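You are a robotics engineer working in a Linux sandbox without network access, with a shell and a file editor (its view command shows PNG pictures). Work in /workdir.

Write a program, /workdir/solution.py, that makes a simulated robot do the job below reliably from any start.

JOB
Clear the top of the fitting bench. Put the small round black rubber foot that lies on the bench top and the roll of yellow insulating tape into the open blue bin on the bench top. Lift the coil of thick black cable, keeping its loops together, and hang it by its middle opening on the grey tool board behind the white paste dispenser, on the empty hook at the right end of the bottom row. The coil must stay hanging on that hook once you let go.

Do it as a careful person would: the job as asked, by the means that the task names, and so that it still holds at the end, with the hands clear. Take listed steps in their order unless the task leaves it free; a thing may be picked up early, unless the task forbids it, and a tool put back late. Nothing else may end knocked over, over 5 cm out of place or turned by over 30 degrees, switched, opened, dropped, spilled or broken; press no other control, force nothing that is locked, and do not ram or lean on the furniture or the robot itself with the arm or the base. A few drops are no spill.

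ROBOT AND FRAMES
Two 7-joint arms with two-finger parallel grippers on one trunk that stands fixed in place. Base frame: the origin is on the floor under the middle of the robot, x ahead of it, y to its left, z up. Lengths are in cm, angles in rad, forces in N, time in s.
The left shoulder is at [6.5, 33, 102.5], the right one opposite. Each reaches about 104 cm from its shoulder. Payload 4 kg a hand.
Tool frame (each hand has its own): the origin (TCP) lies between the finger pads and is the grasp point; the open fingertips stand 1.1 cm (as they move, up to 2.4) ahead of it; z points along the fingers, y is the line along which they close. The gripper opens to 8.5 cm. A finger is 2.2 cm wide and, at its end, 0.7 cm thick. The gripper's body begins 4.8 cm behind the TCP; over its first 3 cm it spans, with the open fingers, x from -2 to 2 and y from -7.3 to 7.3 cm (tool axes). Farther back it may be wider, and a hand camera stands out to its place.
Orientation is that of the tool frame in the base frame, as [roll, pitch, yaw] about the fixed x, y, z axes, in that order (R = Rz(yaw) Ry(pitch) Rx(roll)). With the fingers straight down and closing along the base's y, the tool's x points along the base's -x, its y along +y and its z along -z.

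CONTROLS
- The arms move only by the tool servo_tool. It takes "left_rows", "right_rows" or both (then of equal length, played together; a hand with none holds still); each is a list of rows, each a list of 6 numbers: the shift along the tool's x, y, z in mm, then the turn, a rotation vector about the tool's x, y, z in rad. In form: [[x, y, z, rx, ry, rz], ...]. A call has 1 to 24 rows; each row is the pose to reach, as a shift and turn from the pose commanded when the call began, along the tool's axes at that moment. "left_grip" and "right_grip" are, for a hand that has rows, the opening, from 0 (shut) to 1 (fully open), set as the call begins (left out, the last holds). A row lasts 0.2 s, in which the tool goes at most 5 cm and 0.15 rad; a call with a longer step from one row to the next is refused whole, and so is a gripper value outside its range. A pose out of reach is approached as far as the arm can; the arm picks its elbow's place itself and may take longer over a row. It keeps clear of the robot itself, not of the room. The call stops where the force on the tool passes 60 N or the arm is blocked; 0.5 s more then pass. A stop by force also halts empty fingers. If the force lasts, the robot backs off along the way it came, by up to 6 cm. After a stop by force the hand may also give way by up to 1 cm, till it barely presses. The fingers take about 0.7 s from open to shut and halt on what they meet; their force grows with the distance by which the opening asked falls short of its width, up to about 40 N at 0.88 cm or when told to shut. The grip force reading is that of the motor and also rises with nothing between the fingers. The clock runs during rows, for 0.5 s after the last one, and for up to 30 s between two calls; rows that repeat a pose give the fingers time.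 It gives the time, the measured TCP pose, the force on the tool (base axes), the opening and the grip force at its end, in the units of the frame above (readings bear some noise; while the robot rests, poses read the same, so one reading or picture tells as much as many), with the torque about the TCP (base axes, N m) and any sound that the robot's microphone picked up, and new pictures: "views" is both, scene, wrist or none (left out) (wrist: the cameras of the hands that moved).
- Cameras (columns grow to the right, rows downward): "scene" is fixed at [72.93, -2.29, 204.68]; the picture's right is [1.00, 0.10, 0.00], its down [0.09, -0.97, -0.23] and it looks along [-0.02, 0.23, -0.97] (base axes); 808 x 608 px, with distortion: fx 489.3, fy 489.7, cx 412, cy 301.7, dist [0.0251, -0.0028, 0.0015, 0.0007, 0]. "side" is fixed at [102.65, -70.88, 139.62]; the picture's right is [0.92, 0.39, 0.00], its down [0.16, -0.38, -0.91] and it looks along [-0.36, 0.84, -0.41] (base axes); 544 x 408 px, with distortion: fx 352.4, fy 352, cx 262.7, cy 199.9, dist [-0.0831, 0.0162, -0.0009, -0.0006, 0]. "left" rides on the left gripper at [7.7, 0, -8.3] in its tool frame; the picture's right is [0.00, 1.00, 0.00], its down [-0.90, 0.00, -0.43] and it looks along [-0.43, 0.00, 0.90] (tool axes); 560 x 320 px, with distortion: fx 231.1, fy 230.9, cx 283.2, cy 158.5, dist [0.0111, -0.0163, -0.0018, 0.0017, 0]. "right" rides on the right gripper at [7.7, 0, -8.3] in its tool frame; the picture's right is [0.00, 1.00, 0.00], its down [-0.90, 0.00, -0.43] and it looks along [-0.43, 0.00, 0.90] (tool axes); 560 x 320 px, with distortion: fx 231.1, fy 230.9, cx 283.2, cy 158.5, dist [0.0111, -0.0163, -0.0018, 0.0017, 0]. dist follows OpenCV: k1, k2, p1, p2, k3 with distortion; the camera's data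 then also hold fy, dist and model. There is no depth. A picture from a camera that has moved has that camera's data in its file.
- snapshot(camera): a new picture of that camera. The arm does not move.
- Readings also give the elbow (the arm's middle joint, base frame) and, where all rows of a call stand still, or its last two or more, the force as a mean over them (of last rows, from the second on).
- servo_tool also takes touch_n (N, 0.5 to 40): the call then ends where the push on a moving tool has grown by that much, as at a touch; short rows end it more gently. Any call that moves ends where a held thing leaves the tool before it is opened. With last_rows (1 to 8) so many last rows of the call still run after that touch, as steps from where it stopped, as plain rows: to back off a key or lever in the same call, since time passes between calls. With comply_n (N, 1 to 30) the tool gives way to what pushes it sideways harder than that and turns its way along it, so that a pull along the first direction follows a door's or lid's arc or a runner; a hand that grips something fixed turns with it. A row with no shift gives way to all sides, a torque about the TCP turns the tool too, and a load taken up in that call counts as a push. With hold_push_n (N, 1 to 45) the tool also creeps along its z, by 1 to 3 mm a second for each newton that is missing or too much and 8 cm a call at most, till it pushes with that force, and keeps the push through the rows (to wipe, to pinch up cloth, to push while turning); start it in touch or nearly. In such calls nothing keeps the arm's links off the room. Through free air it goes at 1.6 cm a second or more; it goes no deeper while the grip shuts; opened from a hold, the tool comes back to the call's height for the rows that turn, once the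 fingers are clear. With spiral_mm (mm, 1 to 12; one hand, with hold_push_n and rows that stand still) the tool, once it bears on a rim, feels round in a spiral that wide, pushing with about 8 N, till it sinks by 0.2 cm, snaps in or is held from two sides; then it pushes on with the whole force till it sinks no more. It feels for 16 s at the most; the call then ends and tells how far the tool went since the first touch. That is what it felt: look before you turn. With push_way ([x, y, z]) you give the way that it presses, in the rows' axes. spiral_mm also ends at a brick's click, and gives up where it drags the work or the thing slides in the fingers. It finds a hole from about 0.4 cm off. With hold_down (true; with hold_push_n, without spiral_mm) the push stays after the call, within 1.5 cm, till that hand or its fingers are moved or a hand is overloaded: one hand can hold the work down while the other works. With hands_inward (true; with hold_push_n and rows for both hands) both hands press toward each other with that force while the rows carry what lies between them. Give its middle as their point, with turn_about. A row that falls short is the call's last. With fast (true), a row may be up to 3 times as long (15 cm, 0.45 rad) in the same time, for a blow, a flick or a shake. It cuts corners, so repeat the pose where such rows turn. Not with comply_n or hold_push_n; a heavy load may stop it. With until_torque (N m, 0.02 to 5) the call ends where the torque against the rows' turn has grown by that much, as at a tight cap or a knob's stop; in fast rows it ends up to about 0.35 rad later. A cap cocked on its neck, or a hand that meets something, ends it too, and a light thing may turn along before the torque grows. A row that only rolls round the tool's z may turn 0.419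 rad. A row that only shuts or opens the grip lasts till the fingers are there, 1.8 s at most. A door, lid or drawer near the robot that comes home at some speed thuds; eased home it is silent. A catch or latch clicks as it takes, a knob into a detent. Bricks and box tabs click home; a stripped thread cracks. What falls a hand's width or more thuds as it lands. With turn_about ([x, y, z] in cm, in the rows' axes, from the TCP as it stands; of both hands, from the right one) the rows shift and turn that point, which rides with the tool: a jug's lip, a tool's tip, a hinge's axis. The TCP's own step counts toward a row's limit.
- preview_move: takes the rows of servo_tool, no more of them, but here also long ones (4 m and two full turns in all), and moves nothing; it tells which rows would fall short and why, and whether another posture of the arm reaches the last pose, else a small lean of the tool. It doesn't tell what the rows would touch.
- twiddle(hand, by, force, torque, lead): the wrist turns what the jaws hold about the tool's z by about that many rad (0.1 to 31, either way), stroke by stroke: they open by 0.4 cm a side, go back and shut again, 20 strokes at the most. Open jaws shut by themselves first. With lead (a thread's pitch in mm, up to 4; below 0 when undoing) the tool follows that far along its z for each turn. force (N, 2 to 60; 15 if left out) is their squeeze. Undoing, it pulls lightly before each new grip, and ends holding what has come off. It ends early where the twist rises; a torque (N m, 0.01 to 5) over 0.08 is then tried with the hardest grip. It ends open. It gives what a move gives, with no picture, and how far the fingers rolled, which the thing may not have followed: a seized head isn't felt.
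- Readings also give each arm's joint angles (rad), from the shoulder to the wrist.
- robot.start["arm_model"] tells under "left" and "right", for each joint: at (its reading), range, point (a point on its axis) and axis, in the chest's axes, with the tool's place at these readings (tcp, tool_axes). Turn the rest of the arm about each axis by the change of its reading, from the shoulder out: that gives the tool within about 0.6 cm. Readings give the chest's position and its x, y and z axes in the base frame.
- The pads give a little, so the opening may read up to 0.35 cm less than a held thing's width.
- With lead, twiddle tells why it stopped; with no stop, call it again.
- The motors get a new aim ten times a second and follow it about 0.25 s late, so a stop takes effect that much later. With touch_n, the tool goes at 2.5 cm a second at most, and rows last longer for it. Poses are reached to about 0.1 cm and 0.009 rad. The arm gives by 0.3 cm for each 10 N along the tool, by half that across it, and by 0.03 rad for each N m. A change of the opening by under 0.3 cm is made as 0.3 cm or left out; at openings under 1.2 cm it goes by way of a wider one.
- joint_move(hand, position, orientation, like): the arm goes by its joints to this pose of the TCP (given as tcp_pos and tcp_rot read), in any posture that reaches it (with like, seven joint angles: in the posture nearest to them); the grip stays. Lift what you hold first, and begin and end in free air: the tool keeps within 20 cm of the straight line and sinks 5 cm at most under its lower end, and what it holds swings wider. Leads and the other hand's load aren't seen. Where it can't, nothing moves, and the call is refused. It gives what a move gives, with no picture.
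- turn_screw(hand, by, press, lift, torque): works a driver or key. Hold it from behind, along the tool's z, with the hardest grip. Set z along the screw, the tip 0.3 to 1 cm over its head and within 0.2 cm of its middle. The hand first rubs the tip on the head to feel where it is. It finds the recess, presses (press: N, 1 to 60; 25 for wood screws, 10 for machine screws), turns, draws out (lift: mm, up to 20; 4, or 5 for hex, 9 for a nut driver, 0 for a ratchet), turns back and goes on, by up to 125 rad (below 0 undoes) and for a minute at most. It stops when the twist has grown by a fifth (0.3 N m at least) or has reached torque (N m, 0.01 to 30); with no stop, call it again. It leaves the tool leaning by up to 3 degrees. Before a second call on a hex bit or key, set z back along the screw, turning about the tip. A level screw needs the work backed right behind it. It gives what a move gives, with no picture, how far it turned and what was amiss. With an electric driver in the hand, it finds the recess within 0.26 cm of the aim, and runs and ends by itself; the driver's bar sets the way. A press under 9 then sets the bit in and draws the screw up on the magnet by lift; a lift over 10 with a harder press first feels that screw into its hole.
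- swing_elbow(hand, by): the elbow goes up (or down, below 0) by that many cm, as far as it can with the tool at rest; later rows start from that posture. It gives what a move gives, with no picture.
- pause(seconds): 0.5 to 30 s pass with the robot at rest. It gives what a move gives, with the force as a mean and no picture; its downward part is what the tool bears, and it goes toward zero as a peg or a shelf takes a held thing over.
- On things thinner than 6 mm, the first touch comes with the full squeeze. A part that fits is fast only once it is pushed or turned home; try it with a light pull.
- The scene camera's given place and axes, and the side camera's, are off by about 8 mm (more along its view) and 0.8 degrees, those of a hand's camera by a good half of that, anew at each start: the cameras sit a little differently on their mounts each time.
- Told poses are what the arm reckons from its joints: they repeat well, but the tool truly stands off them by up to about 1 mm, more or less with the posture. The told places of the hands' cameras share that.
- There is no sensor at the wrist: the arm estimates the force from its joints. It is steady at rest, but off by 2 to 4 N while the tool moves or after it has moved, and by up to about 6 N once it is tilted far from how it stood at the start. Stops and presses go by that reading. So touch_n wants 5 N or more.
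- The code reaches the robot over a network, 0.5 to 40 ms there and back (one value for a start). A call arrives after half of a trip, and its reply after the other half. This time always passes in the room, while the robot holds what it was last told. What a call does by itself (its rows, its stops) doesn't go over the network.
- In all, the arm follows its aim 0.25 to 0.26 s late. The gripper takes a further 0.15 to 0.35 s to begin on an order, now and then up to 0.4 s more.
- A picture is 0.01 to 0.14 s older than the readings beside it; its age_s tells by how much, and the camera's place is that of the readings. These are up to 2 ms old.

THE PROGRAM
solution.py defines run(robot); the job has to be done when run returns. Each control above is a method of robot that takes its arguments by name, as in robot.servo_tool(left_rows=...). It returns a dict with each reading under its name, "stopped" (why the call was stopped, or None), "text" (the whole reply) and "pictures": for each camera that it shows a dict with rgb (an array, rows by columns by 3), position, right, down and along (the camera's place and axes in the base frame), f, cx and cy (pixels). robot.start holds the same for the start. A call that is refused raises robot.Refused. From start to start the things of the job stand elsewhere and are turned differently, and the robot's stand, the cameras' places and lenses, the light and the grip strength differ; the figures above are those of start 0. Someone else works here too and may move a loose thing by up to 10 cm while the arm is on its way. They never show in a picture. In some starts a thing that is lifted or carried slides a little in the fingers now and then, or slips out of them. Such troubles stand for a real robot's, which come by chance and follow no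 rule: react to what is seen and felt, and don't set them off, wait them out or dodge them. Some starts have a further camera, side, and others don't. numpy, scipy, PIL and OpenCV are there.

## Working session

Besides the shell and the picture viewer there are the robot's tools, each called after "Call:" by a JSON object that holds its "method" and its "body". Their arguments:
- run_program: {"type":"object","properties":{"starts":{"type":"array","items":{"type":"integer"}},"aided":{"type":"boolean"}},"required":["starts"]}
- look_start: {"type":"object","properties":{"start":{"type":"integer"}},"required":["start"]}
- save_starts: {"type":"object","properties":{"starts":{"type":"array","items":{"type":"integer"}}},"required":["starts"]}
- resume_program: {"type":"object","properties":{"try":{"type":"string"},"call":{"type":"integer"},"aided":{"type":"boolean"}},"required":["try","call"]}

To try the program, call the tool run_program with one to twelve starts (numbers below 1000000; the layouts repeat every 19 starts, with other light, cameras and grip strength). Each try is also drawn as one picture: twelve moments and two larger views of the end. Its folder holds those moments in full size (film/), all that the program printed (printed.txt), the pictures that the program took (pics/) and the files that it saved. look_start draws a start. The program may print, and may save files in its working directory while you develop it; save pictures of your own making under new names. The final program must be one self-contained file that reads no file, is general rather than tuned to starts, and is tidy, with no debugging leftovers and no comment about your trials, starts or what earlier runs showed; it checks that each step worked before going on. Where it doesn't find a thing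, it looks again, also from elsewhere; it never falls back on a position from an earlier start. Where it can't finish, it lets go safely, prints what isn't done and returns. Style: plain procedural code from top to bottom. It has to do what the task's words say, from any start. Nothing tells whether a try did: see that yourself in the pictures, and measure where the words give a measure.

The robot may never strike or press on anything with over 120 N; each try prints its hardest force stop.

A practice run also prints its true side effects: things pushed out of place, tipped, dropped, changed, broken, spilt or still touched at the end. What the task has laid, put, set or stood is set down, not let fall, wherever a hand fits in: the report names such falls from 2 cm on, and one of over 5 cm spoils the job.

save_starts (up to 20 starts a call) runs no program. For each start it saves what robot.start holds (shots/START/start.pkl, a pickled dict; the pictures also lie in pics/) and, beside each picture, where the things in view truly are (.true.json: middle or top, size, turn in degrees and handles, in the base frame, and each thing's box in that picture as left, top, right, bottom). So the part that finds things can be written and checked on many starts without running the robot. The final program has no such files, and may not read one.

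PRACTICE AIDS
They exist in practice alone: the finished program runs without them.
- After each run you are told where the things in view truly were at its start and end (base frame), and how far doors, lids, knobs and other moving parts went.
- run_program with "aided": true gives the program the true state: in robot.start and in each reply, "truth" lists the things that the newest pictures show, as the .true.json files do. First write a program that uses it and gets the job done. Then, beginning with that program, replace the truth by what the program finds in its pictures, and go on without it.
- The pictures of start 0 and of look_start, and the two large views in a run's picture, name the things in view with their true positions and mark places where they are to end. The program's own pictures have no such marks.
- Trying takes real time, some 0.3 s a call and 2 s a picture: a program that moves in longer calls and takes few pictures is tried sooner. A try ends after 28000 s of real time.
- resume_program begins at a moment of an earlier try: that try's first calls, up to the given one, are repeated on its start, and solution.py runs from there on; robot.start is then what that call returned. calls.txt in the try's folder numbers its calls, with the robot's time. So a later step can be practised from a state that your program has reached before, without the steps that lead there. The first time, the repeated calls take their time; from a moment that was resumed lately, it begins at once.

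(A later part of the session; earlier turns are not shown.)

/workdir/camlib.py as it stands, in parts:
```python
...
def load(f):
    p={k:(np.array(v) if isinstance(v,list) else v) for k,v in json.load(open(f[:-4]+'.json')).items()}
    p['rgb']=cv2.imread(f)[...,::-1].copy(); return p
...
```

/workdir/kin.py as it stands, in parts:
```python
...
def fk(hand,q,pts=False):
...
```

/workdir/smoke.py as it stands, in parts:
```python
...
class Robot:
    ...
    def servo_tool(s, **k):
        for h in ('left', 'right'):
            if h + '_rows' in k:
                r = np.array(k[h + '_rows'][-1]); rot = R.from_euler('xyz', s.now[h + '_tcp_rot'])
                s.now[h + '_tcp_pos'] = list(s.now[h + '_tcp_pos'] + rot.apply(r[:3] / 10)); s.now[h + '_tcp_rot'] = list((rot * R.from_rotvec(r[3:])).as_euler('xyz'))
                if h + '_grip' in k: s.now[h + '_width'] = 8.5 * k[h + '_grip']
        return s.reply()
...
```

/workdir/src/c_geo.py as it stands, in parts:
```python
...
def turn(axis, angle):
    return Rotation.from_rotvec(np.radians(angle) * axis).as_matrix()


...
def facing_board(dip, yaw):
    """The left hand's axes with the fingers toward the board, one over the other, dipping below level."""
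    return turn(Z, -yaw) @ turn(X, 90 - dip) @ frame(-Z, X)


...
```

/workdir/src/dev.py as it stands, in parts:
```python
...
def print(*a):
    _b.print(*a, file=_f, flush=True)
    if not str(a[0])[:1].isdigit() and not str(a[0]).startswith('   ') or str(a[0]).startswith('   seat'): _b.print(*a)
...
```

```bash
cd /workdir; for r in 033_start14 033_start21; do sed -E 's/ +/ /g; s/stopped.*/STOP/; s/ z \[[^]]*\]//' runs/$r/trace.txt | grep -A60 "inhand" | grep -E "set_open|carry|feel|true coil|fit|inhand|shift|SHORT" | cut -c1-150 | head -24; done; sed -n '36,44p' runs/033_start14/calls.txt | cut -c1-300; python - <<'E'
import pickle
s = pickle.load(open('/workdir/shots/0/start.pkl','rb'))
print(s['arm_model']['left']['range']); print(s['text'][:300])
E
```

```text
 inhand far [ -1.1 -20.7 1.1]
30 74 hook_coil/carry l [ 17.5 95.9 110.3] F [ 1.1 0. -12.3] w 3.51 g26 q [0.1 0.7 0.5 1.1 0. 0.6 1.1] Ez 135 
 true coil [ 18.3 102.6 118.3] tilt 47 yaw 37.0 tool [ -0.2 -10.4 -0.2]
 fit [-1.2 3.3 2. -0.6 -1.2] 0.86
 inhand far [ -1.1 -20.7 1.1]
32 78 hook_coil/carry l [ 17.7 100.9 110.3] F [ 0.4 0. -12.9] w 3.51 g27 q [ 0. 0.8 0.5 0.9 -0. 0.7 1.2] Ez 132 
 true coil [ 18.5 107.6 118.3] tilt 47 yaw 37.0 tool [ -0.2 -10.5 -0.1]
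33 82 hook_coil/feel l [ 18. 105.7 105.1] F [ 1.2 4. -8.4] w 3.39 g27 q [-0.1 0.9 0.4 0.7 -0. 0.8 1.2] Ez 127 STOP
 true coil [ 19.1 112. 113.3] tilt 49 yaw 35.0 tool [ -0. -10.4 -0.7]
35 84 hook_coil/feel l [ 18. 105.5 104.9] F [-0.7 1.7 -8.1] w 3.39 g27 q [-0.1 0.9 0.5 0.8 -0. 0.7 1.1] Ez 127 STOP
36 88 hook_coil/carry l [ 19.9 114.4 100.6] F [-1.4 1.8 1.5] w 3.39 g27 q [ 0.1 1.3 1.1 0.8 -0. 0.2 0.5] Ez 112 
 true coil [ 19.8 116. 110.9] tilt 78 yaw 45.0 tool [ -0.1 -10.4 -0.7]
37 91 hook_coil/set_opening l [ 19.9 114.4 100.2] F [ 0.5 -0.3 -0.8] w 4.76 g0 q [ 0.1 1.3 1.1 0.8 -0.1 0.1 0.5] Ez 111 
 true coil [ 19.6 116.4 110.9] tilt 81 yaw 33.0 tool [ -0.4 -10.9 -0.3]
38 93 hook_coil/set_opening l [ 19.9 114.4 100.2] F [ 0.4 -0.4 -0.8] w 8.07 g0 q [ 0.1 1.3 1.1 0.8 -0.1 0.1 0.5] Ez 111 
39 96 hook_coil/shift l [ 19.6 106.5 101. ] F [-0.2 1.3 -2.4] w 8.07 g0 q [ 0.3 1.3 1.2 1.2 -0. -0. 0.5] Ez 115 
SHORT [ 0.1 -0.1 -0.9] 
40 97 coil_hangs/shift l [ 19.6 105.3 101.1] F [ 0.6 1.1 -1.5] w 8.07 g0 q [ 0.4 1.3 1.2 1.2 -0. -0. 0.5] Ez 115 
44 108 seat_coil/feel l [ 18.3 114.1 122. ] F [ 1.8 0.3 -2.7] w 0.0 g21 q [0.1 1.1 1. 0.8 0.1 0. 0.6] Ez 122 
45 111 seat_coil/feel l [ 18.8 115.7 121.9] F [ 0.4 -3.5 0.5] w 0.0 g22 q [0. 1.1 1. 0.7 0.2 0.1 0.6] Ez 121 STOP
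 true coil [ 18.9 116.9 110.2] tilt 77 yaw 11.0 tool [-0.2 11.7 1.3]
46 114 coil_hangs/shift l [ 18.8 105.4 122. ] F [ 0.6 1.8 -1.7] w 0.0 g22 q [ 0.4 1. 1.2 1.2 0.1 -0.1 0.5] Ez 125 
 inhand far [ 0.5 -20.6 1.9]
30 80 hook_coil/carry l [ 7.8 96.1 110.5] F [ 0.8 -1. -11.7] w 3.61 g37 q [-0.1 0.5 0.4 1.3 0.1 0.5 1.2] Ez 139 
 true coil [ 9.4 102.8 118.4] tilt 46 yaw 37.0 tool [ 0.6 -10.4 -0.1]
 fit [-3. -1.6 2.1 0.2 -1. ] 0.76
 inhand far [ 0.6 -20.6 1.9]
32 84 hook_coil/carry l [ 7.6 101.1 110.3] F [ -0.6 0. -11.1] w 3.61 g37 q [-0.2 0.6 0.3 1.1 0. 0.6 1.3] Ez 136 
 true coil [ 9.2 107.7 118.3] tilt 45 yaw 37.0 tool [ 0.7 -10.5 -0.1]
33 88 hook_coil/feel l [ 7.5 104.8 109.8] F [ -0.1 0.2 -10.9] w 3.57 g37 q [-0.3 0.7 0.3 1. 0. 0.6 1.3] Ez 134 STOP
 true coil [ 9.2 111.3 117.8] tilt 46 yaw 37.0 tool [ 0.7 -10.4 -0.2]
34 89 hook_coil/carry l [ 7.6 104.6 109.8] F [ -0.8 -1.8 -10.8] w 3.57 g37 q [-0.3 0.7 0.3 1. 0. 0.6 1.3] Ez 134 
35 94 hook_coil/feel l [ 7.6 104.7 105.2] F [ 2.2 2.3 -6. ] w 3.38 g38 q [-0.2 0.7 0.3 1.1 0. 0.5 1.3] Ez 133 STOP
 true coil [ 9.3 111.1 113.4] tilt 49 yaw 37.0 tool [ 0.7 -10.5 -0.3]
36 97 hook_coil/carry l [ 9.3 113.3 100.8] F [-0.1 -0.8 5.3] w 3.38 g37 q [ 0.1 1.2 1. 1.2 -0.3 -0.2 0.9] Ez 118 
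 true coil [ 10. 114.9 111.1] tilt 79 yaw 45.0 tool [ 0.8 -10.4 -0.2]
37 99 hook_coil/set_opening l [ 9.3 113.3 100.2] F [0.7 1.3 2.4] w 4.79 g1 q [ 0. 1.2 0.9 1.2 -0.2 -0.2 0.9] Ez 119 
38 102 hook_coil/set_opening l [ 9.4 113.3 99.6] F [ 0.9 -0.9 1.6] w 8.02 g0 q [ 0.1 1.2 0.9 1.2 -0.2 -0.2 0.9] Ez 119 
 true coil [ 10. 116.3 110.9] tilt 89 yaw 45.0 tool [ 0.4 -11.7 0.4]
39 105 hook_coil/shift l [ 8.9 105.4 101.4] F [ 1.6 -0.6 0.1] w 8.02 g0 q [ 0.2 1. 1. 1.5 -0.2 -0.3 0.9] Ez 123 
44 116 seat_coil/feel l [ 10. 114.5 122.3] F [ 0.9 -5.4 5.2] w 0.0 g31 q [-0. 0.9 0.9 1. -0. -0.2 0.9] Ez 127 
 true coil [ 10. 115.3 111. ] tilt 75 yaw 45.0 tool [-0.1 11.3 0.7]
45 118 seat_coil/feel l [ 10.2 115.5 121.8] F [ 2.7 -4. 0.1] w 0.0 g31 q [-0. 1. 0.9 1. -0. -0.2 0.9] Ez 126 STOP
 true coil [ 10.5 116.1 110.4] tilt 72 yaw 47.0 tool [ 0.2 11.4 0.5]
46 121 coil_hangs/shift l [ 10.3 105.9 121.8] F [ 1. 1. -0.2] w 0.0 g30 q [ 0.2 0.8 1. 1.4 -0.1 -0.3 0.9] Ez 130 
36 91.2 s servo_tool
37 93.3 s servo_tool
38 95.8 s servo_tool
39 97.0 s servo_tool
40 99.1 s servo_tool
41 99.1 s snapshot
42 102.3 s servo_tool
43 107.6 s servo_tool
44 110.8 s servo_tool
[[-3.05433, 3.05433], [-2.19911, 2.19911], [-3.05433, 3.05433], [0.03491, 2.53073], [-3.05433, 3.05433], [-2.04204, 2.04204], [-3.05433, 3.05433]]
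time_s: 0.0
left_tcp_pos: [32.34, 32.66, 124.66]
left_tcp_rot: [3.142, 0.0, 3.14]
left_ft_force: [0.0, 0.0, 0.0]
left_moment: [0.0, 0.0, 0.0]
left_width: 8.51
left_grip_force: 0.2
left_joint angles: [1.48, -0.278, 1.012, 1.306, 0.255, 1.976, 2.759]
left_elbow: [5.9, 44.1, 143.11]
right_tcp_pos: [37.
```

```bash
cd /workdir; grep -E "^3[2-5] " runs/033_start14/trace.txt | cut -c1-330; cat > solution.py <<'E'
import numpy as np
from scipy.spatial.transform import Rotation as R
def run(robot):
    s = robot.start; rot = R.from_euler('xyz', s['left_tcp_rot']).as_matrix(); N = np.array([1, 1, 0]) / 2 ** .5
    rows = lambda d, n: [[*(10 * rot.T @ d * k / n), 0, 0, 0] for k in range(1, n + 1)]
    print(robot.preview_move(left_rows=rows(8 * N, 8))['text'][:700])
    for k in range(6):
        r = robot.servo_tool(left_rows=rows(1.0 * N, 4), touch_n=7); p = np.array(r['left_tcp_pos'])
        print('%.1f %.1f' % (p @ N, p[2]), r['left_ft_force'], r['left_moment'], r['left_joint angles'], (r['stopped'] or '')[:40])
        rot = R.from_euler('xyz', r['left_tcp_rot']).as_matrix()
E
```

```text
32 78 hook_coil/carry l [ 17.7 100.9 110.3] z [ 0.11  0.75 -0.65] F [  0.4   0.  -12.9] w 3.51 g27 q [ 0.   0.8  0.5  0.9 -0.   0.7  1.2] Ez 132 
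33 82 hook_coil/feel l [ 18.  105.7 105.1] z [ 0.08  0.74 -0.67] F [ 1.2  4.  -8.4] w 3.39 g27 q [-0.1  0.9  0.4  0.7 -0.   0.8  1.2] Ez 127 stopped in row 21 (left hand): the force on the tool changed by as much as 
35 84 hook_coil/feel l [ 18.  105.5 104.9] z [ 0.09  0.75 -0.65] F [-0.7  1.7 -8.1] w 3.39 g27 q [-0.1  0.9  0.5  0.8 -0.   0.7  1.1] Ez 127 stopped in row 4 (left hand): the force on the tool changed by as much as w
```

Call:
{"method": "resume_program", "body": {"try": "033_start14", "call": 31}}

```text
start 14: the program ran to its end; ended at 86 s after 7 calls; force stops 0; side effects: s coil is still touched; picture: runs/034_start14/film.png
truly, at the start (base frame, cm): rubber foot middle [73.8, -1.8, 78.8], turned 97.0 degrees; parts bin middle [95.6, -9.1, 82.8], turned 45.0 degrees; insulating tape middle [61.5, 19.0, 78.9], turned 101.0 degrees; tied cable coil middle [51.2, 35.6, 81.2], turned 135.0 degrees; bottom right middle tool board hook top [98.2, 70.7, 117.7], turned -45.0 degrees; paste dispenser lever middle [57.2, 57.2, 116.5], turned to -0.0 degrees (shut 0.0, open 70.0)
truly, at the end (base frame, cm): rubber foot middle [73.8, -1.8, 78.8], turned 97.0 degrees; parts bin middle [95.6, -9.1, 82.8], turned 45.0 degrees; insulating tape middle [61.5, 19.0, 78.9], turned 101.0 degrees; tied cable coil middle [93.4, 65.1, 113.1], turned 35.0 degrees; bottom right middle tool board hook top [98.2, 70.7, 117.7], turned -45.0 degrees; nut driver middle [83.9, 81.4, 127.6], turned -120.0 degrees; mains cord middle [106.6, 54.6, 79.3]; paste dispenser lever middle [57.2, 57.2, 116.5], turned to -0.0 degrees (shut 0.0, open 70.0); driver controller middle [105.7, 39.2, 84.1], turned -45.0 degrees; driver controller torque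 dial middle [97.1, 35.6, 82.0], turned to 0.0 degrees (shut 0.0, open 240.0); paste dispenser ram middle [52.7, 59.8, 100.0], slid to -0.0 (shut 0.0, open 6.0); rubber mallet middle [72.8, 95.5, 102.6], turned -136.0 degrees; driver controller power switch middle [103.2, 29.6, 84.1], turned to -0.0 degrees (shut 0.0, open 60.0); driver cord middle [81.7, 27.8, 78.6]
truly, parts that move: paste dispenser lever turns from 0 (shut) to 70 (open) degrees: -0 at the start, -0 to -0 on the way, -0 at the end; paste dispenser ram slides from 0 (shut) to 60 (open) mm: -0 at the start, -0 to -0 on the way, -0 at the end; driver controller torque dial turns from 0 (shut) to 240 (open) degrees: 0 at the start, 0 to 0 on the way, 0 at the end; driver controller power switch turns from 0 (shut) to 60 (open) degrees: -0 at the start, -0 to -0 on the way, -0 at the end; screwdriver bit turns from 0 (shut) to 360 (open) degrees: 0 at the start, 0 to 0 on the way, 0 at the end
every row is in reach
101.7 110.3 [0.2, 0.5, -11.1] [-0.68, 0.72, -0.13] [-0.023, 0.808, 0.466, 0.836, -0.026, 0.74, 1.161] 
102.8 109.6 [-0.3, -0.2, -11.1] [-0.51, 0.61, 0.05] [-0.047, 0.843, 0.456, 0.78, -0.035, 0.764, 1.171] 
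104.0 105.9 [0.8, 0.8, -9.4] [-0.68, 0.76, -0.01] [-0.058, 0.904, 0.452, 0.763, -0.023, 0.749, 1.161] stopped in row 4 (left hand): the arm wa
104.8 105.7 [0.7, -0.3, -9.7] [-0.6, 0.69, 0.0] [-0.073, 0.93, 0.449, 0.714, -0.026, 0.768, 1.162] 
105.8 105.0 [-3.4, -2.5, -8.7] [0.01, -0.24, 0.2] [-0.084, 0.958, 0.45, 0.686, -0.026, 0.756, 1.159] 
106.0 104.7 [1.5, 1.5, -9.5] [-0.33, 0.51, -0.18] [-0.072, 0.958, 0.463, 0.712, -0.012, 0.721, 1.138] stopped in row 3 (left hand): the force
```

```bash
cd /workdir; ls runs/034_start14/film; python - <<'E'
import cv2, glob
fs = sorted(glob.glob('/workdir/runs/034_start14/film/*')); im = [cv2.imread(f) for f in fs[-2:]]
print([i.shape for i in im]); h = 480
cv2.imwrite('/workdir/v/a.png', cv2.hconcat([cv2.resize(i, (i.shape[1] * h // i.shape[0], h)) for i in im]))
E
```

```text
00_0s.png
01_10s.png
02_16s.png
03_31s.png
04_38s.png
05_45s.png
06_50s.png
07_59s.png
08_64s.png
09_78s.png
10_83s.png
11_86s.png
[(400, 640, 3), (400, 640, 3)]
```

View /workdir/v/a.png

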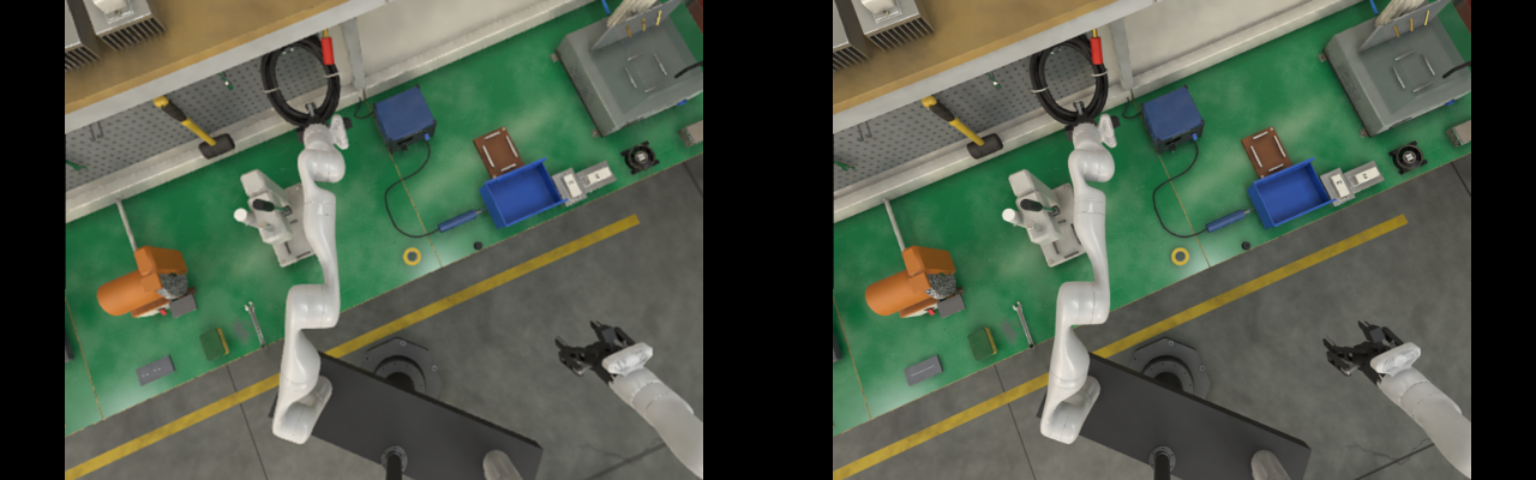

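```bash
cd /workdir; cat > t_tq.py <<'E'
from kin import *
import itertools
np.set_printoptions(precision=2, suppress=True)
exec(''.join(open(f'src/{n}.py').read() for n in ('a_head', 'c_geo')))
AX = turn(Z, -45)
def parts(q):
    tcp, R, P = fk('left', q, True); return tcp, R, P
def torque(q, load=1.15):
    tcp, R, P = fk('left', q, True)
    S, E, W = P[1], P[3], P[5]; u = lambda a, b: (b - a) / np.linalg.norm(b - a)
    ms = [(1.16, S + 10 * u(S, E)), (1.16, S + 32.8 * u(S, E)), (.93, E + 7.5 * u(E, W)), (.678, E + 27.2 * u(E, W)), (.678, tcp - 26.5 * R[:, 2]), (.5, tcp - 17.4 * R[:, 2]), (1.0, tcp - 8.6 * R[:, 2]), (load, tcp + R @ [0, -10.4, 0.8])]
    e = 1e-4; q2 = np.array(q, float); q2[1] += e; a = Rot.from_matrix(fk('left', q2)[1] @ R.T).as_rotvec() / e
    return sum(np.cross((p - S) / 100, [0, 0, -9.81 * m]) for m, p in ms) @ a
if __name__ == '__main__':
    for q in ([-0.023, 0.808, 0.466, 0.836, -0.026, 0.74, 1.161], [-0.047, 0.843, 0.456, 0.78, -0.035, 0.764, 1.171], [0, .8, .5, 1.1, .4, .3, .7], [-0.3, 0.7, 0.3, 1., 0., 0.6, 1.3]):
        print(AX.T @ fk('left', q)[0], '%.1f' % torque(q), AX.T @ fk('left', q, True)[2][3])
    for lean, slope, yaw in ((4, 45, 8), (4, 45, 16), (4, 45, 0), (4, 35, 8), (4, 55, 8), (4, 60, 8), (4, 65, 8), (10, 45, 8), (20, 45, 8)):
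        R = facing_board(slope - lean, yaw); far = turn(X, -lean) @ [0, -20.8, 0] + .45 * Z
        p = np.array([18.4, 119.0, 124.5]) - R @ far; out = []
        for q3 in (0, .45, .8, 1.2, 1.6):
            def f(x):
                q = np.r_[x[:2], q3, x[2:]]; a, b = fk('left', q); return np.r_[a - AX @ p, 30 * Rot.from_matrix((AX @ R).T @ b).as_rotvec()]
            r = least_squares(f, [0, .8 + q3 / 3, .9, 0, .7, 1.1]); q = np.r_[r.x[:2], q3, r.x[2:]]
            out.append('%.1f(Ez%.0f)' % (torque(q), fk('left', q, True)[2][3][2]))
        print(lean, slope, yaw, p, 'q4 %.2f' % q[3], out)
E
python t_tq.py
```

```text
[ 18.6  101.66 110.35] 35.3 [  1.61  50.13 131.35]
[ 18.65 102.75 109.66] 36.0 [  1.73  51.35 130.26]
[ 15.13 105.72 109.97] 34.5 [  1.97  49.5  131.58]
[  3.15 105.94 111.39] 34.2 [ -6.88  51.94 134.54]
4 45 8 [ 16.31 104.1  110.09] q4 0.80 ['36.7(Ez131)', '36.1(Ez130)', '35.4(Ez129)', '34.8(Ez125)', '34.9(Ez121)']
4 45 16 [ 14.25 104.54 110.09] q4 0.90 ['36.1(Ez133)', '35.6(Ez132)', '35.0(Ez130)', '34.3(Ez127)', '34.4(Ez121)']
4 45 0 [ 18.4  103.95 110.09] q4 0.59 ['37.7(Ez128)', '37.1(Ez127)', '36.7(Ez126)', '36.3(Ez123)', '36.3(Ez120)']
4 35 8 [ 16.69 106.8  107.69] q4 0.99 ['37.1(Ez131)', '36.2(Ez130)', '35.3(Ez128)', '34.4(Ez123)', '34.3(Ez117)']
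4 55 8 [ 15.99 101.85 112.92] q4 0.36 ['37.2(Ez127)', '37.0(Ez127)', '36.9(Ez126)', '36.8(Ez125)', '36.9(Ez123)']
4 60 8 [ 15.86 100.91 114.47] q4 0.03 ['37.4(Ez124)', '37.4(Ez124)', '37.4(Ez124)', '37.3(Ez124)', '37.3(Ez124)']
4 65 8 [ 15.75 100.12 116.1 ] q4 0.03 ['36.7(Ez125)', '36.7(Ez125)', '36.7(Ez125)', '36.7(Ez125)', '36.7(Ez125)']
10 45 8 [ 16.3  104.07 110.05] q4 0.98 ['35.9(Ez133)', '35.1(Ez132)', '34.1(Ez130)', '33.2(Ez126)', '33.2(Ez120)']
20 45 8 [ 16.3  104.03 109.98] q4 1.20 ['35.0(Ez134)', '33.9(Ez133)', '32.5(Ez131)', '31.3(Ez126)', '31.2(Ez118)']
```

```bash
cd /workdir && wc -l src/*.py && cat src/f_coil.py
```

```text
   49 src/a_head.py
  224 src/b_see.py
   68 src/c_geo.py
  131 src/d_move.py
   73 src/dev.py
  167 src/e_small.py
  199 src/f_coil.py
    6 src/z_c.py
   19 src/z_coil.py
   48 src/z_g1.py
   33 src/z_grip.py
   35 src/z_main.py
   28 src/z_map.py
   12 src/z_run1.py
    8 src/z_t1.py
   15 src/z_t2.py
 1115 total
# ---------------------------------------------------------------- the hook

def crossing(lines):
    """The point nearest to all lines, each of which is given by two points."""
    across = [np.eye(3) - np.outer(end - start, end - start) / np.sum((end - start) ** 2) for start, end in lines]
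    return np.linalg.solve(sum(across), sum(a @ start for a, (start, _) in zip(across, lines)))


def sight_hook(robot, afar):
    """The middle of the hook's plate, from a view from afar and two from nearer; or None.

    A plate shines when it is seen from below, so the lowest view tells which hook is the lowest.
    """
    rot = facing_board(5, 5)
    swing(robot, "left", afar, rot, AT_BOARD)
    guess = find_hook(look(robot, "left"), np.array([15, state["back"] + 3, 120]), (35, 25))
    if guess is None:
        return None
    move(robot, "left", np.array([guess[0] + 1, guess[1] - 34, BENCH_TOP + 20]), rot)
    low = look(robot, "left")
    lowest = find_hook(low, np.array([guess[0], guess[1], 120]), (6, 25))
    if lowest is None:
        return None
    move(robot, "left", lowest + [1, -34, -7], rot)
    high = look(robot, "left")
    again = find_hook(high, lowest, (3, 4), proof=0.4)
    move(robot, "left", afar, rot)
    return None if again is None else crossing([(low["position"], lowest), (high["position"], again)])


def survey_hook(robot):
    """Look for the hook from one place after another."""
    set_opening(robot, "left", 8.5)
    for x, z in ((20, 106), (27, 100), (17, 112)):
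        withdraw(robot, "left")
        try:
            hook = sight_hook(robot, np.array([x, state["front"] + 15, z]))
            if hook is not None:
                return hook
        except Setback as setback:
            print(f"hook: {setback}")
    raise Trouble("the hook is not to be seen")


# ---------------------------------------------------------------- the coil

def coil_grasp(found, angle):
    """The hand's pose that takes the coil's rim at an angle from its long axis, and which way that rim faces."""
    point, outward = (turn(Z, found["yaw"]) @ vector for vector in coil_rim(angle))
    heading = np.degrees(np.arctan2(outward[1], outward[0]))
    rot = turn(Z, heading) @ turn(Y, COIL_LEAN) @ frame(-Z, Y)
    return found["place"] + point - rot @ COIL_HOLD, rot, heading


def plan_coil_grasp(found):
    """The pose that takes the coil where the bundle runs evenly and has room, and not where a grasp has failed."""
    room = room_gauge(state["pictures"]["left"], "coil", found)
    best = None
    for end, off in itertools.product((0, 180), (0, 36, -36)):
        pos, rot, heading = coil_grasp(found, end + off)
        if -115 < heading < 70 and 28 < wrist_distance("left", pos, rot) < LONGEST_REACH:
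            merit = min(room(pos + hand_points(COIL_OPENING) @ rot.T), 1.5)
            merit -= 0.025 * abs(off) + 0.003 * abs(heading + 30)
            merit -= sum(np.linalg.norm(pos - tried) < 3.5 for tried in state["tried"])
            if best is None or merit > best[0]:
                best = (merit, pos, rot)
    if best is None:
        raise Trouble("the coil is out of reach")
    return best[1:]


def bundle_offset(picture, middle, axes, rim, across):
    """How far the bundle shows beside its expected point rim, along across; None where it is not there."""
    patch = np.zeros_like(picture["clear"])
    size = 5 * picture["f"] / np.linalg.norm(rim - picture["position"])
    cv2.circle(patch, project(picture, rim).astype(int).tolist(), int(size), 1, -1)
    gauge = ring_gauge({**picture, "clear": picture["clear"] * patch})
    offset = max(np.arange(-2.5, 2.6, 0.1), key=lambda by: gauge(middle + by * across, axes)[0])
    return offset if ring_gauge(picture)(middle + offset * across, axes)[1] > 0.42 else None


def pick_coil(robot, found):
    """Take the whole bundle at the rim and lift the coil level; return its middle and axes in the tool's frame."""
    pos, rot = plan_coil_grasp(found)
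    middle, axes = found["place"] - pos, turn(Z, found["yaw"])
    swing(robot, "left", pos - 16 * rot[:, 2], rot, OVER_BENCH["left"])
    for back, tolerance in ((9, 2.2), (4.5, 1.2), (0, 1.0)):
        stopped = drive(robot, "left", pos - back * rot[:, 2], rot, step=2 if back else 0.5,
                        opening=COIL_OPENING, touch_n=10)
        if stopped and np.linalg.norm(pos - state["left"]["pos"]) > 0.8:
            state["tried"].append(pos)
            raise Setback("the fingers do not get down beside the bundle")
        offset = bundle_offset(look(robot, "left"), pos + middle, axes, pos + rot @ COIL_HOLD, rot[:, 1])
        if offset is None or abs(offset) > tolerance:
            raise Setback("it is no longer where it was")
        if back:
            pos = pos + offset * rot[:, 1] * [1, 1, 0] / np.cos(np.radians(COIL_LEAN)) ** 2

    # the first squeeze draws the coil square to the fingers, the second has their whole depth
    set_opening(robot, "left", 0)
    set_opening(robot, "left", state["left"]["width"] + 0.9)
    set_opening(robot, "left", 0)
    state["trail"] = [state["left"]]
    if not 2.9 < state["left"]["width"] < 4.2:
        state["tried"].append(pos)
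        raise Setback("the fingers have no firm hold of the whole bundle")
    carry(robot, "left", state["left"]["pos"] + 10 * Z, step=1, touch_n=30)
    return rot.T @ middle, rot.T @ axes


def coil_in_hand(robot, middle, axes):
    """See how the coil has settled in the fingers: where its far rim is in the tool's frame."""
    gauge, hand = ring_gauge(look(robot, "left")), state["left"]

    def pose(change):
        twist = turn(X, 6 * change[0]) @ turn(axes[:, 2], 6 * change[1]) @ turn(Y, 6 * change[2])
        return COIL_HOLD + twist @ (middle - COIL_HOLD) + [change[3], 0, change[4]], twist @ axes

    def fit(change):
        place, lie = pose(change)
        return gauge(hand["pos"] + hand["rot"] @ place, hand["rot"] @ lie)

    starts = np.array(list(itertools.product(range(-4, 5), range(-2, 3), [0], [0], (-1.5, 0))))
    size = max(100, *(fit(start)[0] for start in starts))

    def cost(change):
        return change ** 2 @ [0.004, 0.004, 0.015, 0.01, 0.01] - fit(change)[0] / size

    start = min(starts, key=cost)
    change = minimize(cost, start, method="Nelder-Mead",
                      options=dict(initial_simplex=start + 0.7 * np.eye(6, 5), xatol=0.05, fatol=0.002, maxfev=300)).x
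    print("   fit", change * [6, 6, 6, 1, 1], "%.2f" % fit(change)[1])
    if fit(change)[1] < 0.55 or np.abs(6 * change[:3]).max() > 26:
        raise Setback("it sits badly in the fingers")
    place, lie = pose(change)
    up = np.cross(lie[:, 2], X)
    up *= np.sign(up @ place)
    return place + up / np.linalg.norm((up @ lie)[:2] / COIL_AXES)


def hook_coil(robot, hook, middle, axes):
    """Carry the coil to the board, put its opening over the hook, turn it upright and let go."""
    for y, z, slope, yaw in ((state["front"] + 12, 102, 80, -15), (hook[1] - 40, 110, 60, 0)):
        rot = holding_coil(slope, yaw)
        carry(robot, "left", np.array([hook[0] + 2, y, z]) - rot @ middle, rot, step=2, spin=4, pivot=middle)
    rot = holding_coil(48, 8)
    carry(robot, "left", hook + [0, -25, -1.5] - rot @ middle, rot, posture=AT_BOARD)
    rot = holding_coil(45, 8)
    for distance in (12, 7):
        far = coil_in_hand(robot, middle, axes)
        carry(robot, "left", hook + [0, -distance, 6] - rot @ far, rot, step=1, pivot=far, touch_n=12)

    # the far rim goes over the prongs to the board, and down till they bear it
    if not feel(robot, "left", 7.5 * Y, 7):
        raise Setback("it has not met the board")
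    carry(robot, "left", state["left"]["pos"] - 0.2 * Y)
    if not feel(robot, "left", -6 * Z, 6) or not holds("left"):
        raise Setback("it has not met the hook")
    rim = state["left"]["pos"] + state["left"]["rot"] @ far
    rot = holding_coil(17, 3)
    carry(robot, "left", rim + [0, 0.5, 0] - rot @ far, rot, spin=2, pivot=far)
    state["trail"] = []
    set_opening(robot, "left", state["left"]["width"] + 1.4)
    set_opening(robot, "left", 8.0)
    shift(robot, "left", -8 * rot[:, 2], step=1)


def coil_hangs(robot, hook):
    """Whether the coil is seen to hang round the hook."""
    shift(robot, "left", min(hook[1] - 17 - state["left"]["pos"][1], 0) * Y, step=1)
    move(robot, "left", hook + [2, -32, -6], facing_board(5, 8), opening=8.5)
    found = find(look(robot, "left"), "coil", hook + [0, -4.5, -8], 5, axes=(X, Z))
    return bool(found) and np.linalg.norm((found["place"] - hook + 8 * Z)[::2]) < 4


def seat_coil(robot, hook):
    """Push the hanging coil's top rim well behind the prongs' tips, with the fingers shut."""
    move(robot, "left", hook + [-0.3, -13, 3], facing_board(0, 8), step=2, opening=0)
    feel(robot, "left", 7.8 * Y, 15, step=0.2)


def hang_coil(robot):
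    """Hang the coil on the hook, until it is seen to hang there."""
    hook = survey_hook(robot)
    for attempt in range(ATTEMPTS + 1):
        try:
            _, y, z = state["left"]["pos"] - hook
            if y > -25 and z > -24 and coil_hangs(robot, hook):
                seat_coil(robot, hook)
                if coil_hangs(robot, hook):
                    return
            if attempt < ATTEMPTS:
                hook_coil(robot, hook, *pick_coil(robot, search(robot, "left", "coil")))
        except Setback as setback:
            print(f"coil: {setback}")
            let_go(robot, "left")
    raise Trouble("the coil would not hang on the hook")
```

```bash
cd /workdir && cat src/a_head.py src/c_geo.py src/d_move.py src/z_main.py src/z_coil.py
```

```text
"""Clear the fitting bench: foot and tape into the bin, the cable coil onto its hook.

Lengths are in cm and angles in degrees. Places are given in the bench's frame:
from the robot's origin, x runs to the right along the front edge, y into the
bench and z up. The right hand takes the foot and the tape, the left the coil.
"""
import itertools

import cv2
import numpy as np
from scipy.optimize import minimize
from scipy.spatial.transform import Rotation

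X, Y, Z = np.eye(3)
BENCH_TOP = 78.0
BIN_HALF = np.array([11.5, 8.2])        # half length and width of the rim
BIN_FLOOR, BIN_DEPTH = 79.6, 7.1
COIL_AXES = np.array([10.4, 8.7])       # half axes of the bundle's centre line
COIL_LEAN = 4                           # of the fingers, inward, when they take the coil's rim
COIL_OPENING = 6.6
COIL_HOLD = 0.45 * Z                    # the bundle's centre between the fingers, in the tool's frame
LONGEST_REACH = 72.6                    # from the shoulder to the wrist
ATTEMPTS = 15

# colour, height of the outline over the bench, half size of its masks, least score of a find
THINGS = {
    "foot": dict(colour="black", height=0.8, span=3, sure=0.42, radius=1.6),
    "tape": dict(colour="yellow", height=1.7, span=5, sure=0.55, radius=3.1),
    "coil": dict(colour="black", height=2.0, span=18, sure=0.42),
    "bin": dict(colour="blue", height=8.4, span=16, sure=0.5),
}

# joint angles near which the long moves end
OVER_BENCH = {"left": [0.7, 0.7, 0.6, 1.3, 0.0, 1.3, 0.0], "right": [0.6, 0.5, 0.0, 1.2, 0.0, 1.0, 0.0]}
AT_BOARD = [0.55, 0.75, 1.1, 1.6, 0.2, -0.1, 0.7]

# axes, front, back: the bench's frame and edges; left, right, pictures: the newest readings and pictures;
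# places: where things were last seen; trail: the way a load has come; tried: where grasps of the coil have failed
state = {}


class Setback(Exception):
    """An attempt has gone wrong, and may be made again."""


class Trouble(Exception):
    """A part of the job cannot be done."""


# ---------------------------------------------------------------- geometry

def turn(axis, angle):
    return Rotation.from_rotvec(np.radians(angle) * axis).as_matrix()


def frame(z, x):
    """Tool axes with the fingers along z and the camera toward x."""
    return np.column_stack([x, np.cross(z, x), z])


def leaning(azimuth, lean):
    """Fingers down, leaning by lean toward an azimuth that counts from y toward x."""
    return turn(Z, -azimuth) @ turn(X, lean) @ frame(-Z, Y)


def fingertip(width):
    """How far the fingertips stand ahead of the TCP at this opening."""
    return np.interp(width, [0, 3, 6.2, 8.5], [2.4, 2.3, 1.8, 1.1])


def hand_sections(width):
    """Cuts through the hand from the tips back: tool z, and half sizes in x and y."""
    tip, inside = fingertip(width), width / 2
    return np.array([[tip, 1.1, inside + 0.8], [tip - 3.5, 1.1, inside + 1.3], [tip - 5, 1.9, inside + 3.1],
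                     [-8.7, 2.4, max(inside + 2.5, 6.3)], [-11, 3.75, 4.5], [-16, 4.6, 4.6]])


def hand_points(width):
    """Points on the hand's outer skin, in its tool frame."""
    cuts = hand_sections(width)[::-1]
    z = np.arange(fingertip(width), -16, -0.6)
    x, y = np.interp(z, cuts[:, 0], cuts[:, 1]), np.interp(z, cuts[:, 0], cuts[:, 2])
    return np.vstack([np.column_stack([side * a * x, side * b * y, z]) for side in (1, -1)
                      for a, b in ((1, 0), (1, 0.5), (0.6, 1), (-0.6, 1), (-1, 0.5))])


def wrist_distance(hand, pos, rot):
    """Distance from the shoulder to the wrist with the TCP at this pose."""
    shoulder = state["axes"].T @ [6.0, 33.0 if hand == "left" else -33.0, 102.5]
    return np.linalg.norm(pos - 31 * rot[:, 2] - shoulder)


def pinch_offset(name, rot):
    """From the middle of a small thing's underside to the TCP that holds it."""
    tip = fingertip(2 * THINGS[name]["radius"])
    lowest = (rot @ [-1.1, 0, tip])[2]
    return -(rot @ [-0.7, 0, tip]) * [1, 1, 0] + (0.3 - lowest) * Z


def facing_board(dip, yaw):
    """The left hand's axes with the fingers toward the board, one over the other, dipping below level."""
    return turn(Z, -yaw) @ turn(X, 90 - dip) @ frame(-Z, X)


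def holding_coil(slope, yaw):
    """The hand's axes when it holds the coil by its near rim, sloping back from upright."""
    return facing_board(slope - COIL_LEAN, yaw)


def coil_rim(angle):
    """Point of the bundle's centre line at this angle from the long axis, and the way outward."""
    way = turn(Z, angle) @ X
    point = way / np.linalg.norm(way[:2] / COIL_AXES)
    outward = np.append(point[:2] / COIL_AXES ** 2, 0)
    return point, outward / np.linalg.norm(outward)


# ---------------------------------------------------------------- moves

def take_in(reply):
    """Keep a reply's readings and pictures in the bench's frame; return why it stopped."""
    to_bench = state["axes"].T
    for hand in ("left", "right"):
        if hand + "_tcp_pos" in reply:
            rot = Rotation.from_euler("xyz", reply[hand + "_tcp_rot"]).as_matrix()
            state[hand] = dict(pos=to_bench @ reply[hand + "_tcp_pos"], rot=to_bench @ rot,
                               force=to_bench @ reply[hand + "_ft_force"], width=reply[hand + "_width"])
    for camera, picture in reply.get("pictures", {}).items():
        picture = {**picture, **{key: to_bench @ picture[key] for key in ("position", "right", "down", "along")}}
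        picture["clear"] = np.ones(picture["rgb"].shape[:2], np.float32)
        if camera in ("left", "right"):
            mask_fingers(picture, state[camera])
        state["pictures"][camera] = picture
    return reply.get("stopped")


def look(robot, camera):
    take_in(robot.snapshot(camera=camera))
    return state["pictures"][camera]


def drive(robot, hand, pos, rot, step=3.0, spin=5.0, opening=None, pivot=np.zeros(3), **options):
    """Go to a pose by step cm and spin degrees a row; return why the arm stopped early, if it did.

    The pivot, a point in the tool's frame, goes straight.
    """
    if opening is not None:
        options[hand + "_grip"] = min(opening / 8.5, 1.0)
    for _ in range(8):
        now = state[hand]
        travel = now["rot"].T @ (pos + rot @ pivot - now["pos"]) - pivot
        twist = Rotation.from_matrix(now["rot"].T @ rot).as_rotvec()
        count = int(max(np.linalg.norm(travel) / step, np.degrees(np.linalg.norm(twist)) / spin)) + 1
        rows = []
        for part in np.minimum(np.arange(1, min(count + 1, 24) + 1) / count, 1):
            swerve = Rotation.from_rotvec(part * twist).apply(pivot) - pivot
            rows.append([*(10 * (part * travel - swerve)), *(part * twist)])
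        stopped = take_in(robot.servo_tool(**{hand + "_rows": rows}, **options))
        if stopped or count <= 24:
            return stopped
    return "it makes no headway"


def check_pose(hand, pos, rot, stopped):
    """Make sure that a move has ended where it should, and with any load still in the hand."""
    if state["trail"] and (not holds(hand) or "left the tool" in (stopped or "")):
        raise Setback("it has slipped out of the fingers")
    turned = Rotation.from_matrix(state[hand]["rot"].T @ rot).magnitude()
    if stopped or np.linalg.norm(state[hand]["pos"] - pos) > 3 or turned > 0.15:
        raise Setback(f"the {hand} hand did not get where it should: {stopped or 'out of reach'}")


def move(robot, hand, pos, rot=None, **options):
    """Go straight to a pose through free air."""
    rot = state[hand]["rot"] if rot is None else rot
    check_pose(hand, pos, rot, drive(robot, hand, pos, rot, **options))


def shift(robot, hand, by, **options):
    move(robot, hand, state[hand]["pos"] + by, **options)


def feel(robot, hand, by, force, step=0.25):
    """Creep on till the push has grown by force; tell whether it has."""
    return bool(drive(robot, hand, state[hand]["pos"] + by, state[hand]["rot"], step=step, touch_n=force))


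def swing(robot, hand, pos, rot, posture):
    """Go to a pose by the joints, ending near a posture; or straight, where the joints find no way."""
    try:
        stopped = take_in(robot.joint_move(hand=hand, position=list(state["axes"] @ pos), like=posture,
                                           orientation=list(Rotation.from_matrix(state["axes"] @ rot).as_euler("xyz"))))
    except robot.Refused:
        stopped = drive(robot, hand, pos, rot)
    check_pose(hand, pos, rot, stopped)


def set_opening(robot, hand, opening):
    """Open or shut the fingers, and wait for them."""
    take_in(robot.servo_tool(**{hand + "_rows": [[0] * 6] * 5, hand + "_grip": min(opening / 8.5, 1.0)}))


def holds(hand):
    """Whether the fingers are shut on what they have taken."""
    return bool(state["trail"]) and state[hand]["width"] > 0.4 * state["trail"][0]["width"]


def carry(robot, hand, pos, rot=None, posture=None, **options):
    """Move with a load, and note the way for going back."""
    if posture:
        swing(robot, hand, pos, rot, posture)
    else:
        move(robot, hand, pos, rot, **options)
    state["trail"].append(state[hand])


def let_go(robot, hand):
    """Take any load back the way it came, set it down and open the hand."""
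    if state["trail"]:
        taken = state["trail"][0]
        for pose in state["trail"][:0:-1]:
            if holds(hand):
                drive(robot, hand, pose["pos"], pose["rot"], step=2)
        if holds(hand):
            drive(robot, hand, taken["pos"], taken["rot"], step=0.5, touch_n=15 if hand == "left" else 8)
        if holds(hand) or state[hand]["pos"][2] < 90:
            set_opening(robot, hand, taken["width"] + 1.6)
    state["trail"] = []


def withdraw(robot, hand):
    """Bring an empty hand up from the bench, and back from the board."""
    pos, rot = state[hand]["pos"], state[hand]["rot"]
    if rot[2, 2] > -0.55 and pos[1] > state["front"] + 22:
        drive(robot, hand, np.array([pos[0] + 3, state["front"] + 18, max(pos[2], 104)]), rot, step=2)
    elif pos[2] < 96:
        drive(robot, hand, np.array([pos[0], pos[1], 98]), rot, step=2)


def park(robot, hand):
    """Take a hand out of the way of the other and of the scene camera."""
    withdraw(robot, hand)
    if hand == "left":
        swing(robot, hand, np.array([-10, state["front"] - 2, 122]), leaning(0, 10), OVER_BENCH[hand])
    else:
        swing(robot, hand, np.array([55, state["front"] - 25, 118]), leaning(0, 30), OVER_BENCH[hand])


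# ---------------------------------------------------------------- the job

def set_frame(robot):
    """Find the bench's frame in a fixed camera's picture; tell whether it was found."""
    state.update(axes=np.eye(3), pictures={}, places={}, trail=[], tried=[])
    take_in(robot.start)
    for camera in ("scene", "side", "scene"):
        bench = find_bench(look(robot, camera)) if camera in state["pictures"] else None
        if bench:
            state.update(axes=turn(Z, bench[0]), front=bench[1], back=bench[2])
            take_in(robot.start)
            return True
    return False


def run(robot):
    if not set_frame(robot):
        print("Not done: the bench is not in view, and nothing has been moved.")
        return
    for name in THINGS:
        seen = find_on_bench(state["pictures"]["scene"], name)
        if seen:
            state["places"][name] = seen["place"]

    undone = []
    steps = [("left", park, "left"), ("right", put_in_bin, "foot"), ("right", put_in_bin, "tape"),
             ("right", park, "right"), ("left", hang_coil), ("left", withdraw, "left")]
    for hand, step, *arguments in steps:
        try:
            step(robot, *arguments)
        except (Setback, Trouble, robot.Refused) as trouble:
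            undone.append(str(trouble))
            let_go(robot, hand)
            withdraw(robot, hand)
    print("Not done: " + "; ".join(undone) if undone else "The foot and the tape lie in the bin, and the coil hangs.")
def set_frame(robot):
    """Find the bench's frame in a fixed camera's picture; tell whether it was found."""
    state.update(axes=np.eye(3), pictures={}, places={}, trail=[], tried=[])
    take_in(robot.start)
    for camera in ("scene", "side", "scene"):
        bench = find_bench(look(robot, camera)) if camera in state["pictures"] else None
        if bench:
            state.update(axes=turn(Z, bench[0]), front=bench[1], back=bench[2])
            take_in(robot.start)
            return True
    return False


def run(robot):
    set_frame(robot)
    seen = find_on_bench(state["pictures"]["scene"], "coil"); state["places"]["coil"] = seen["place"]
    park(robot, "left"); park(robot, "right")
    try: hang_coil(robot); withdraw(robot, "left"); print("hangs")
    except (Setback, Trouble) as t: print("NOT", t)
```

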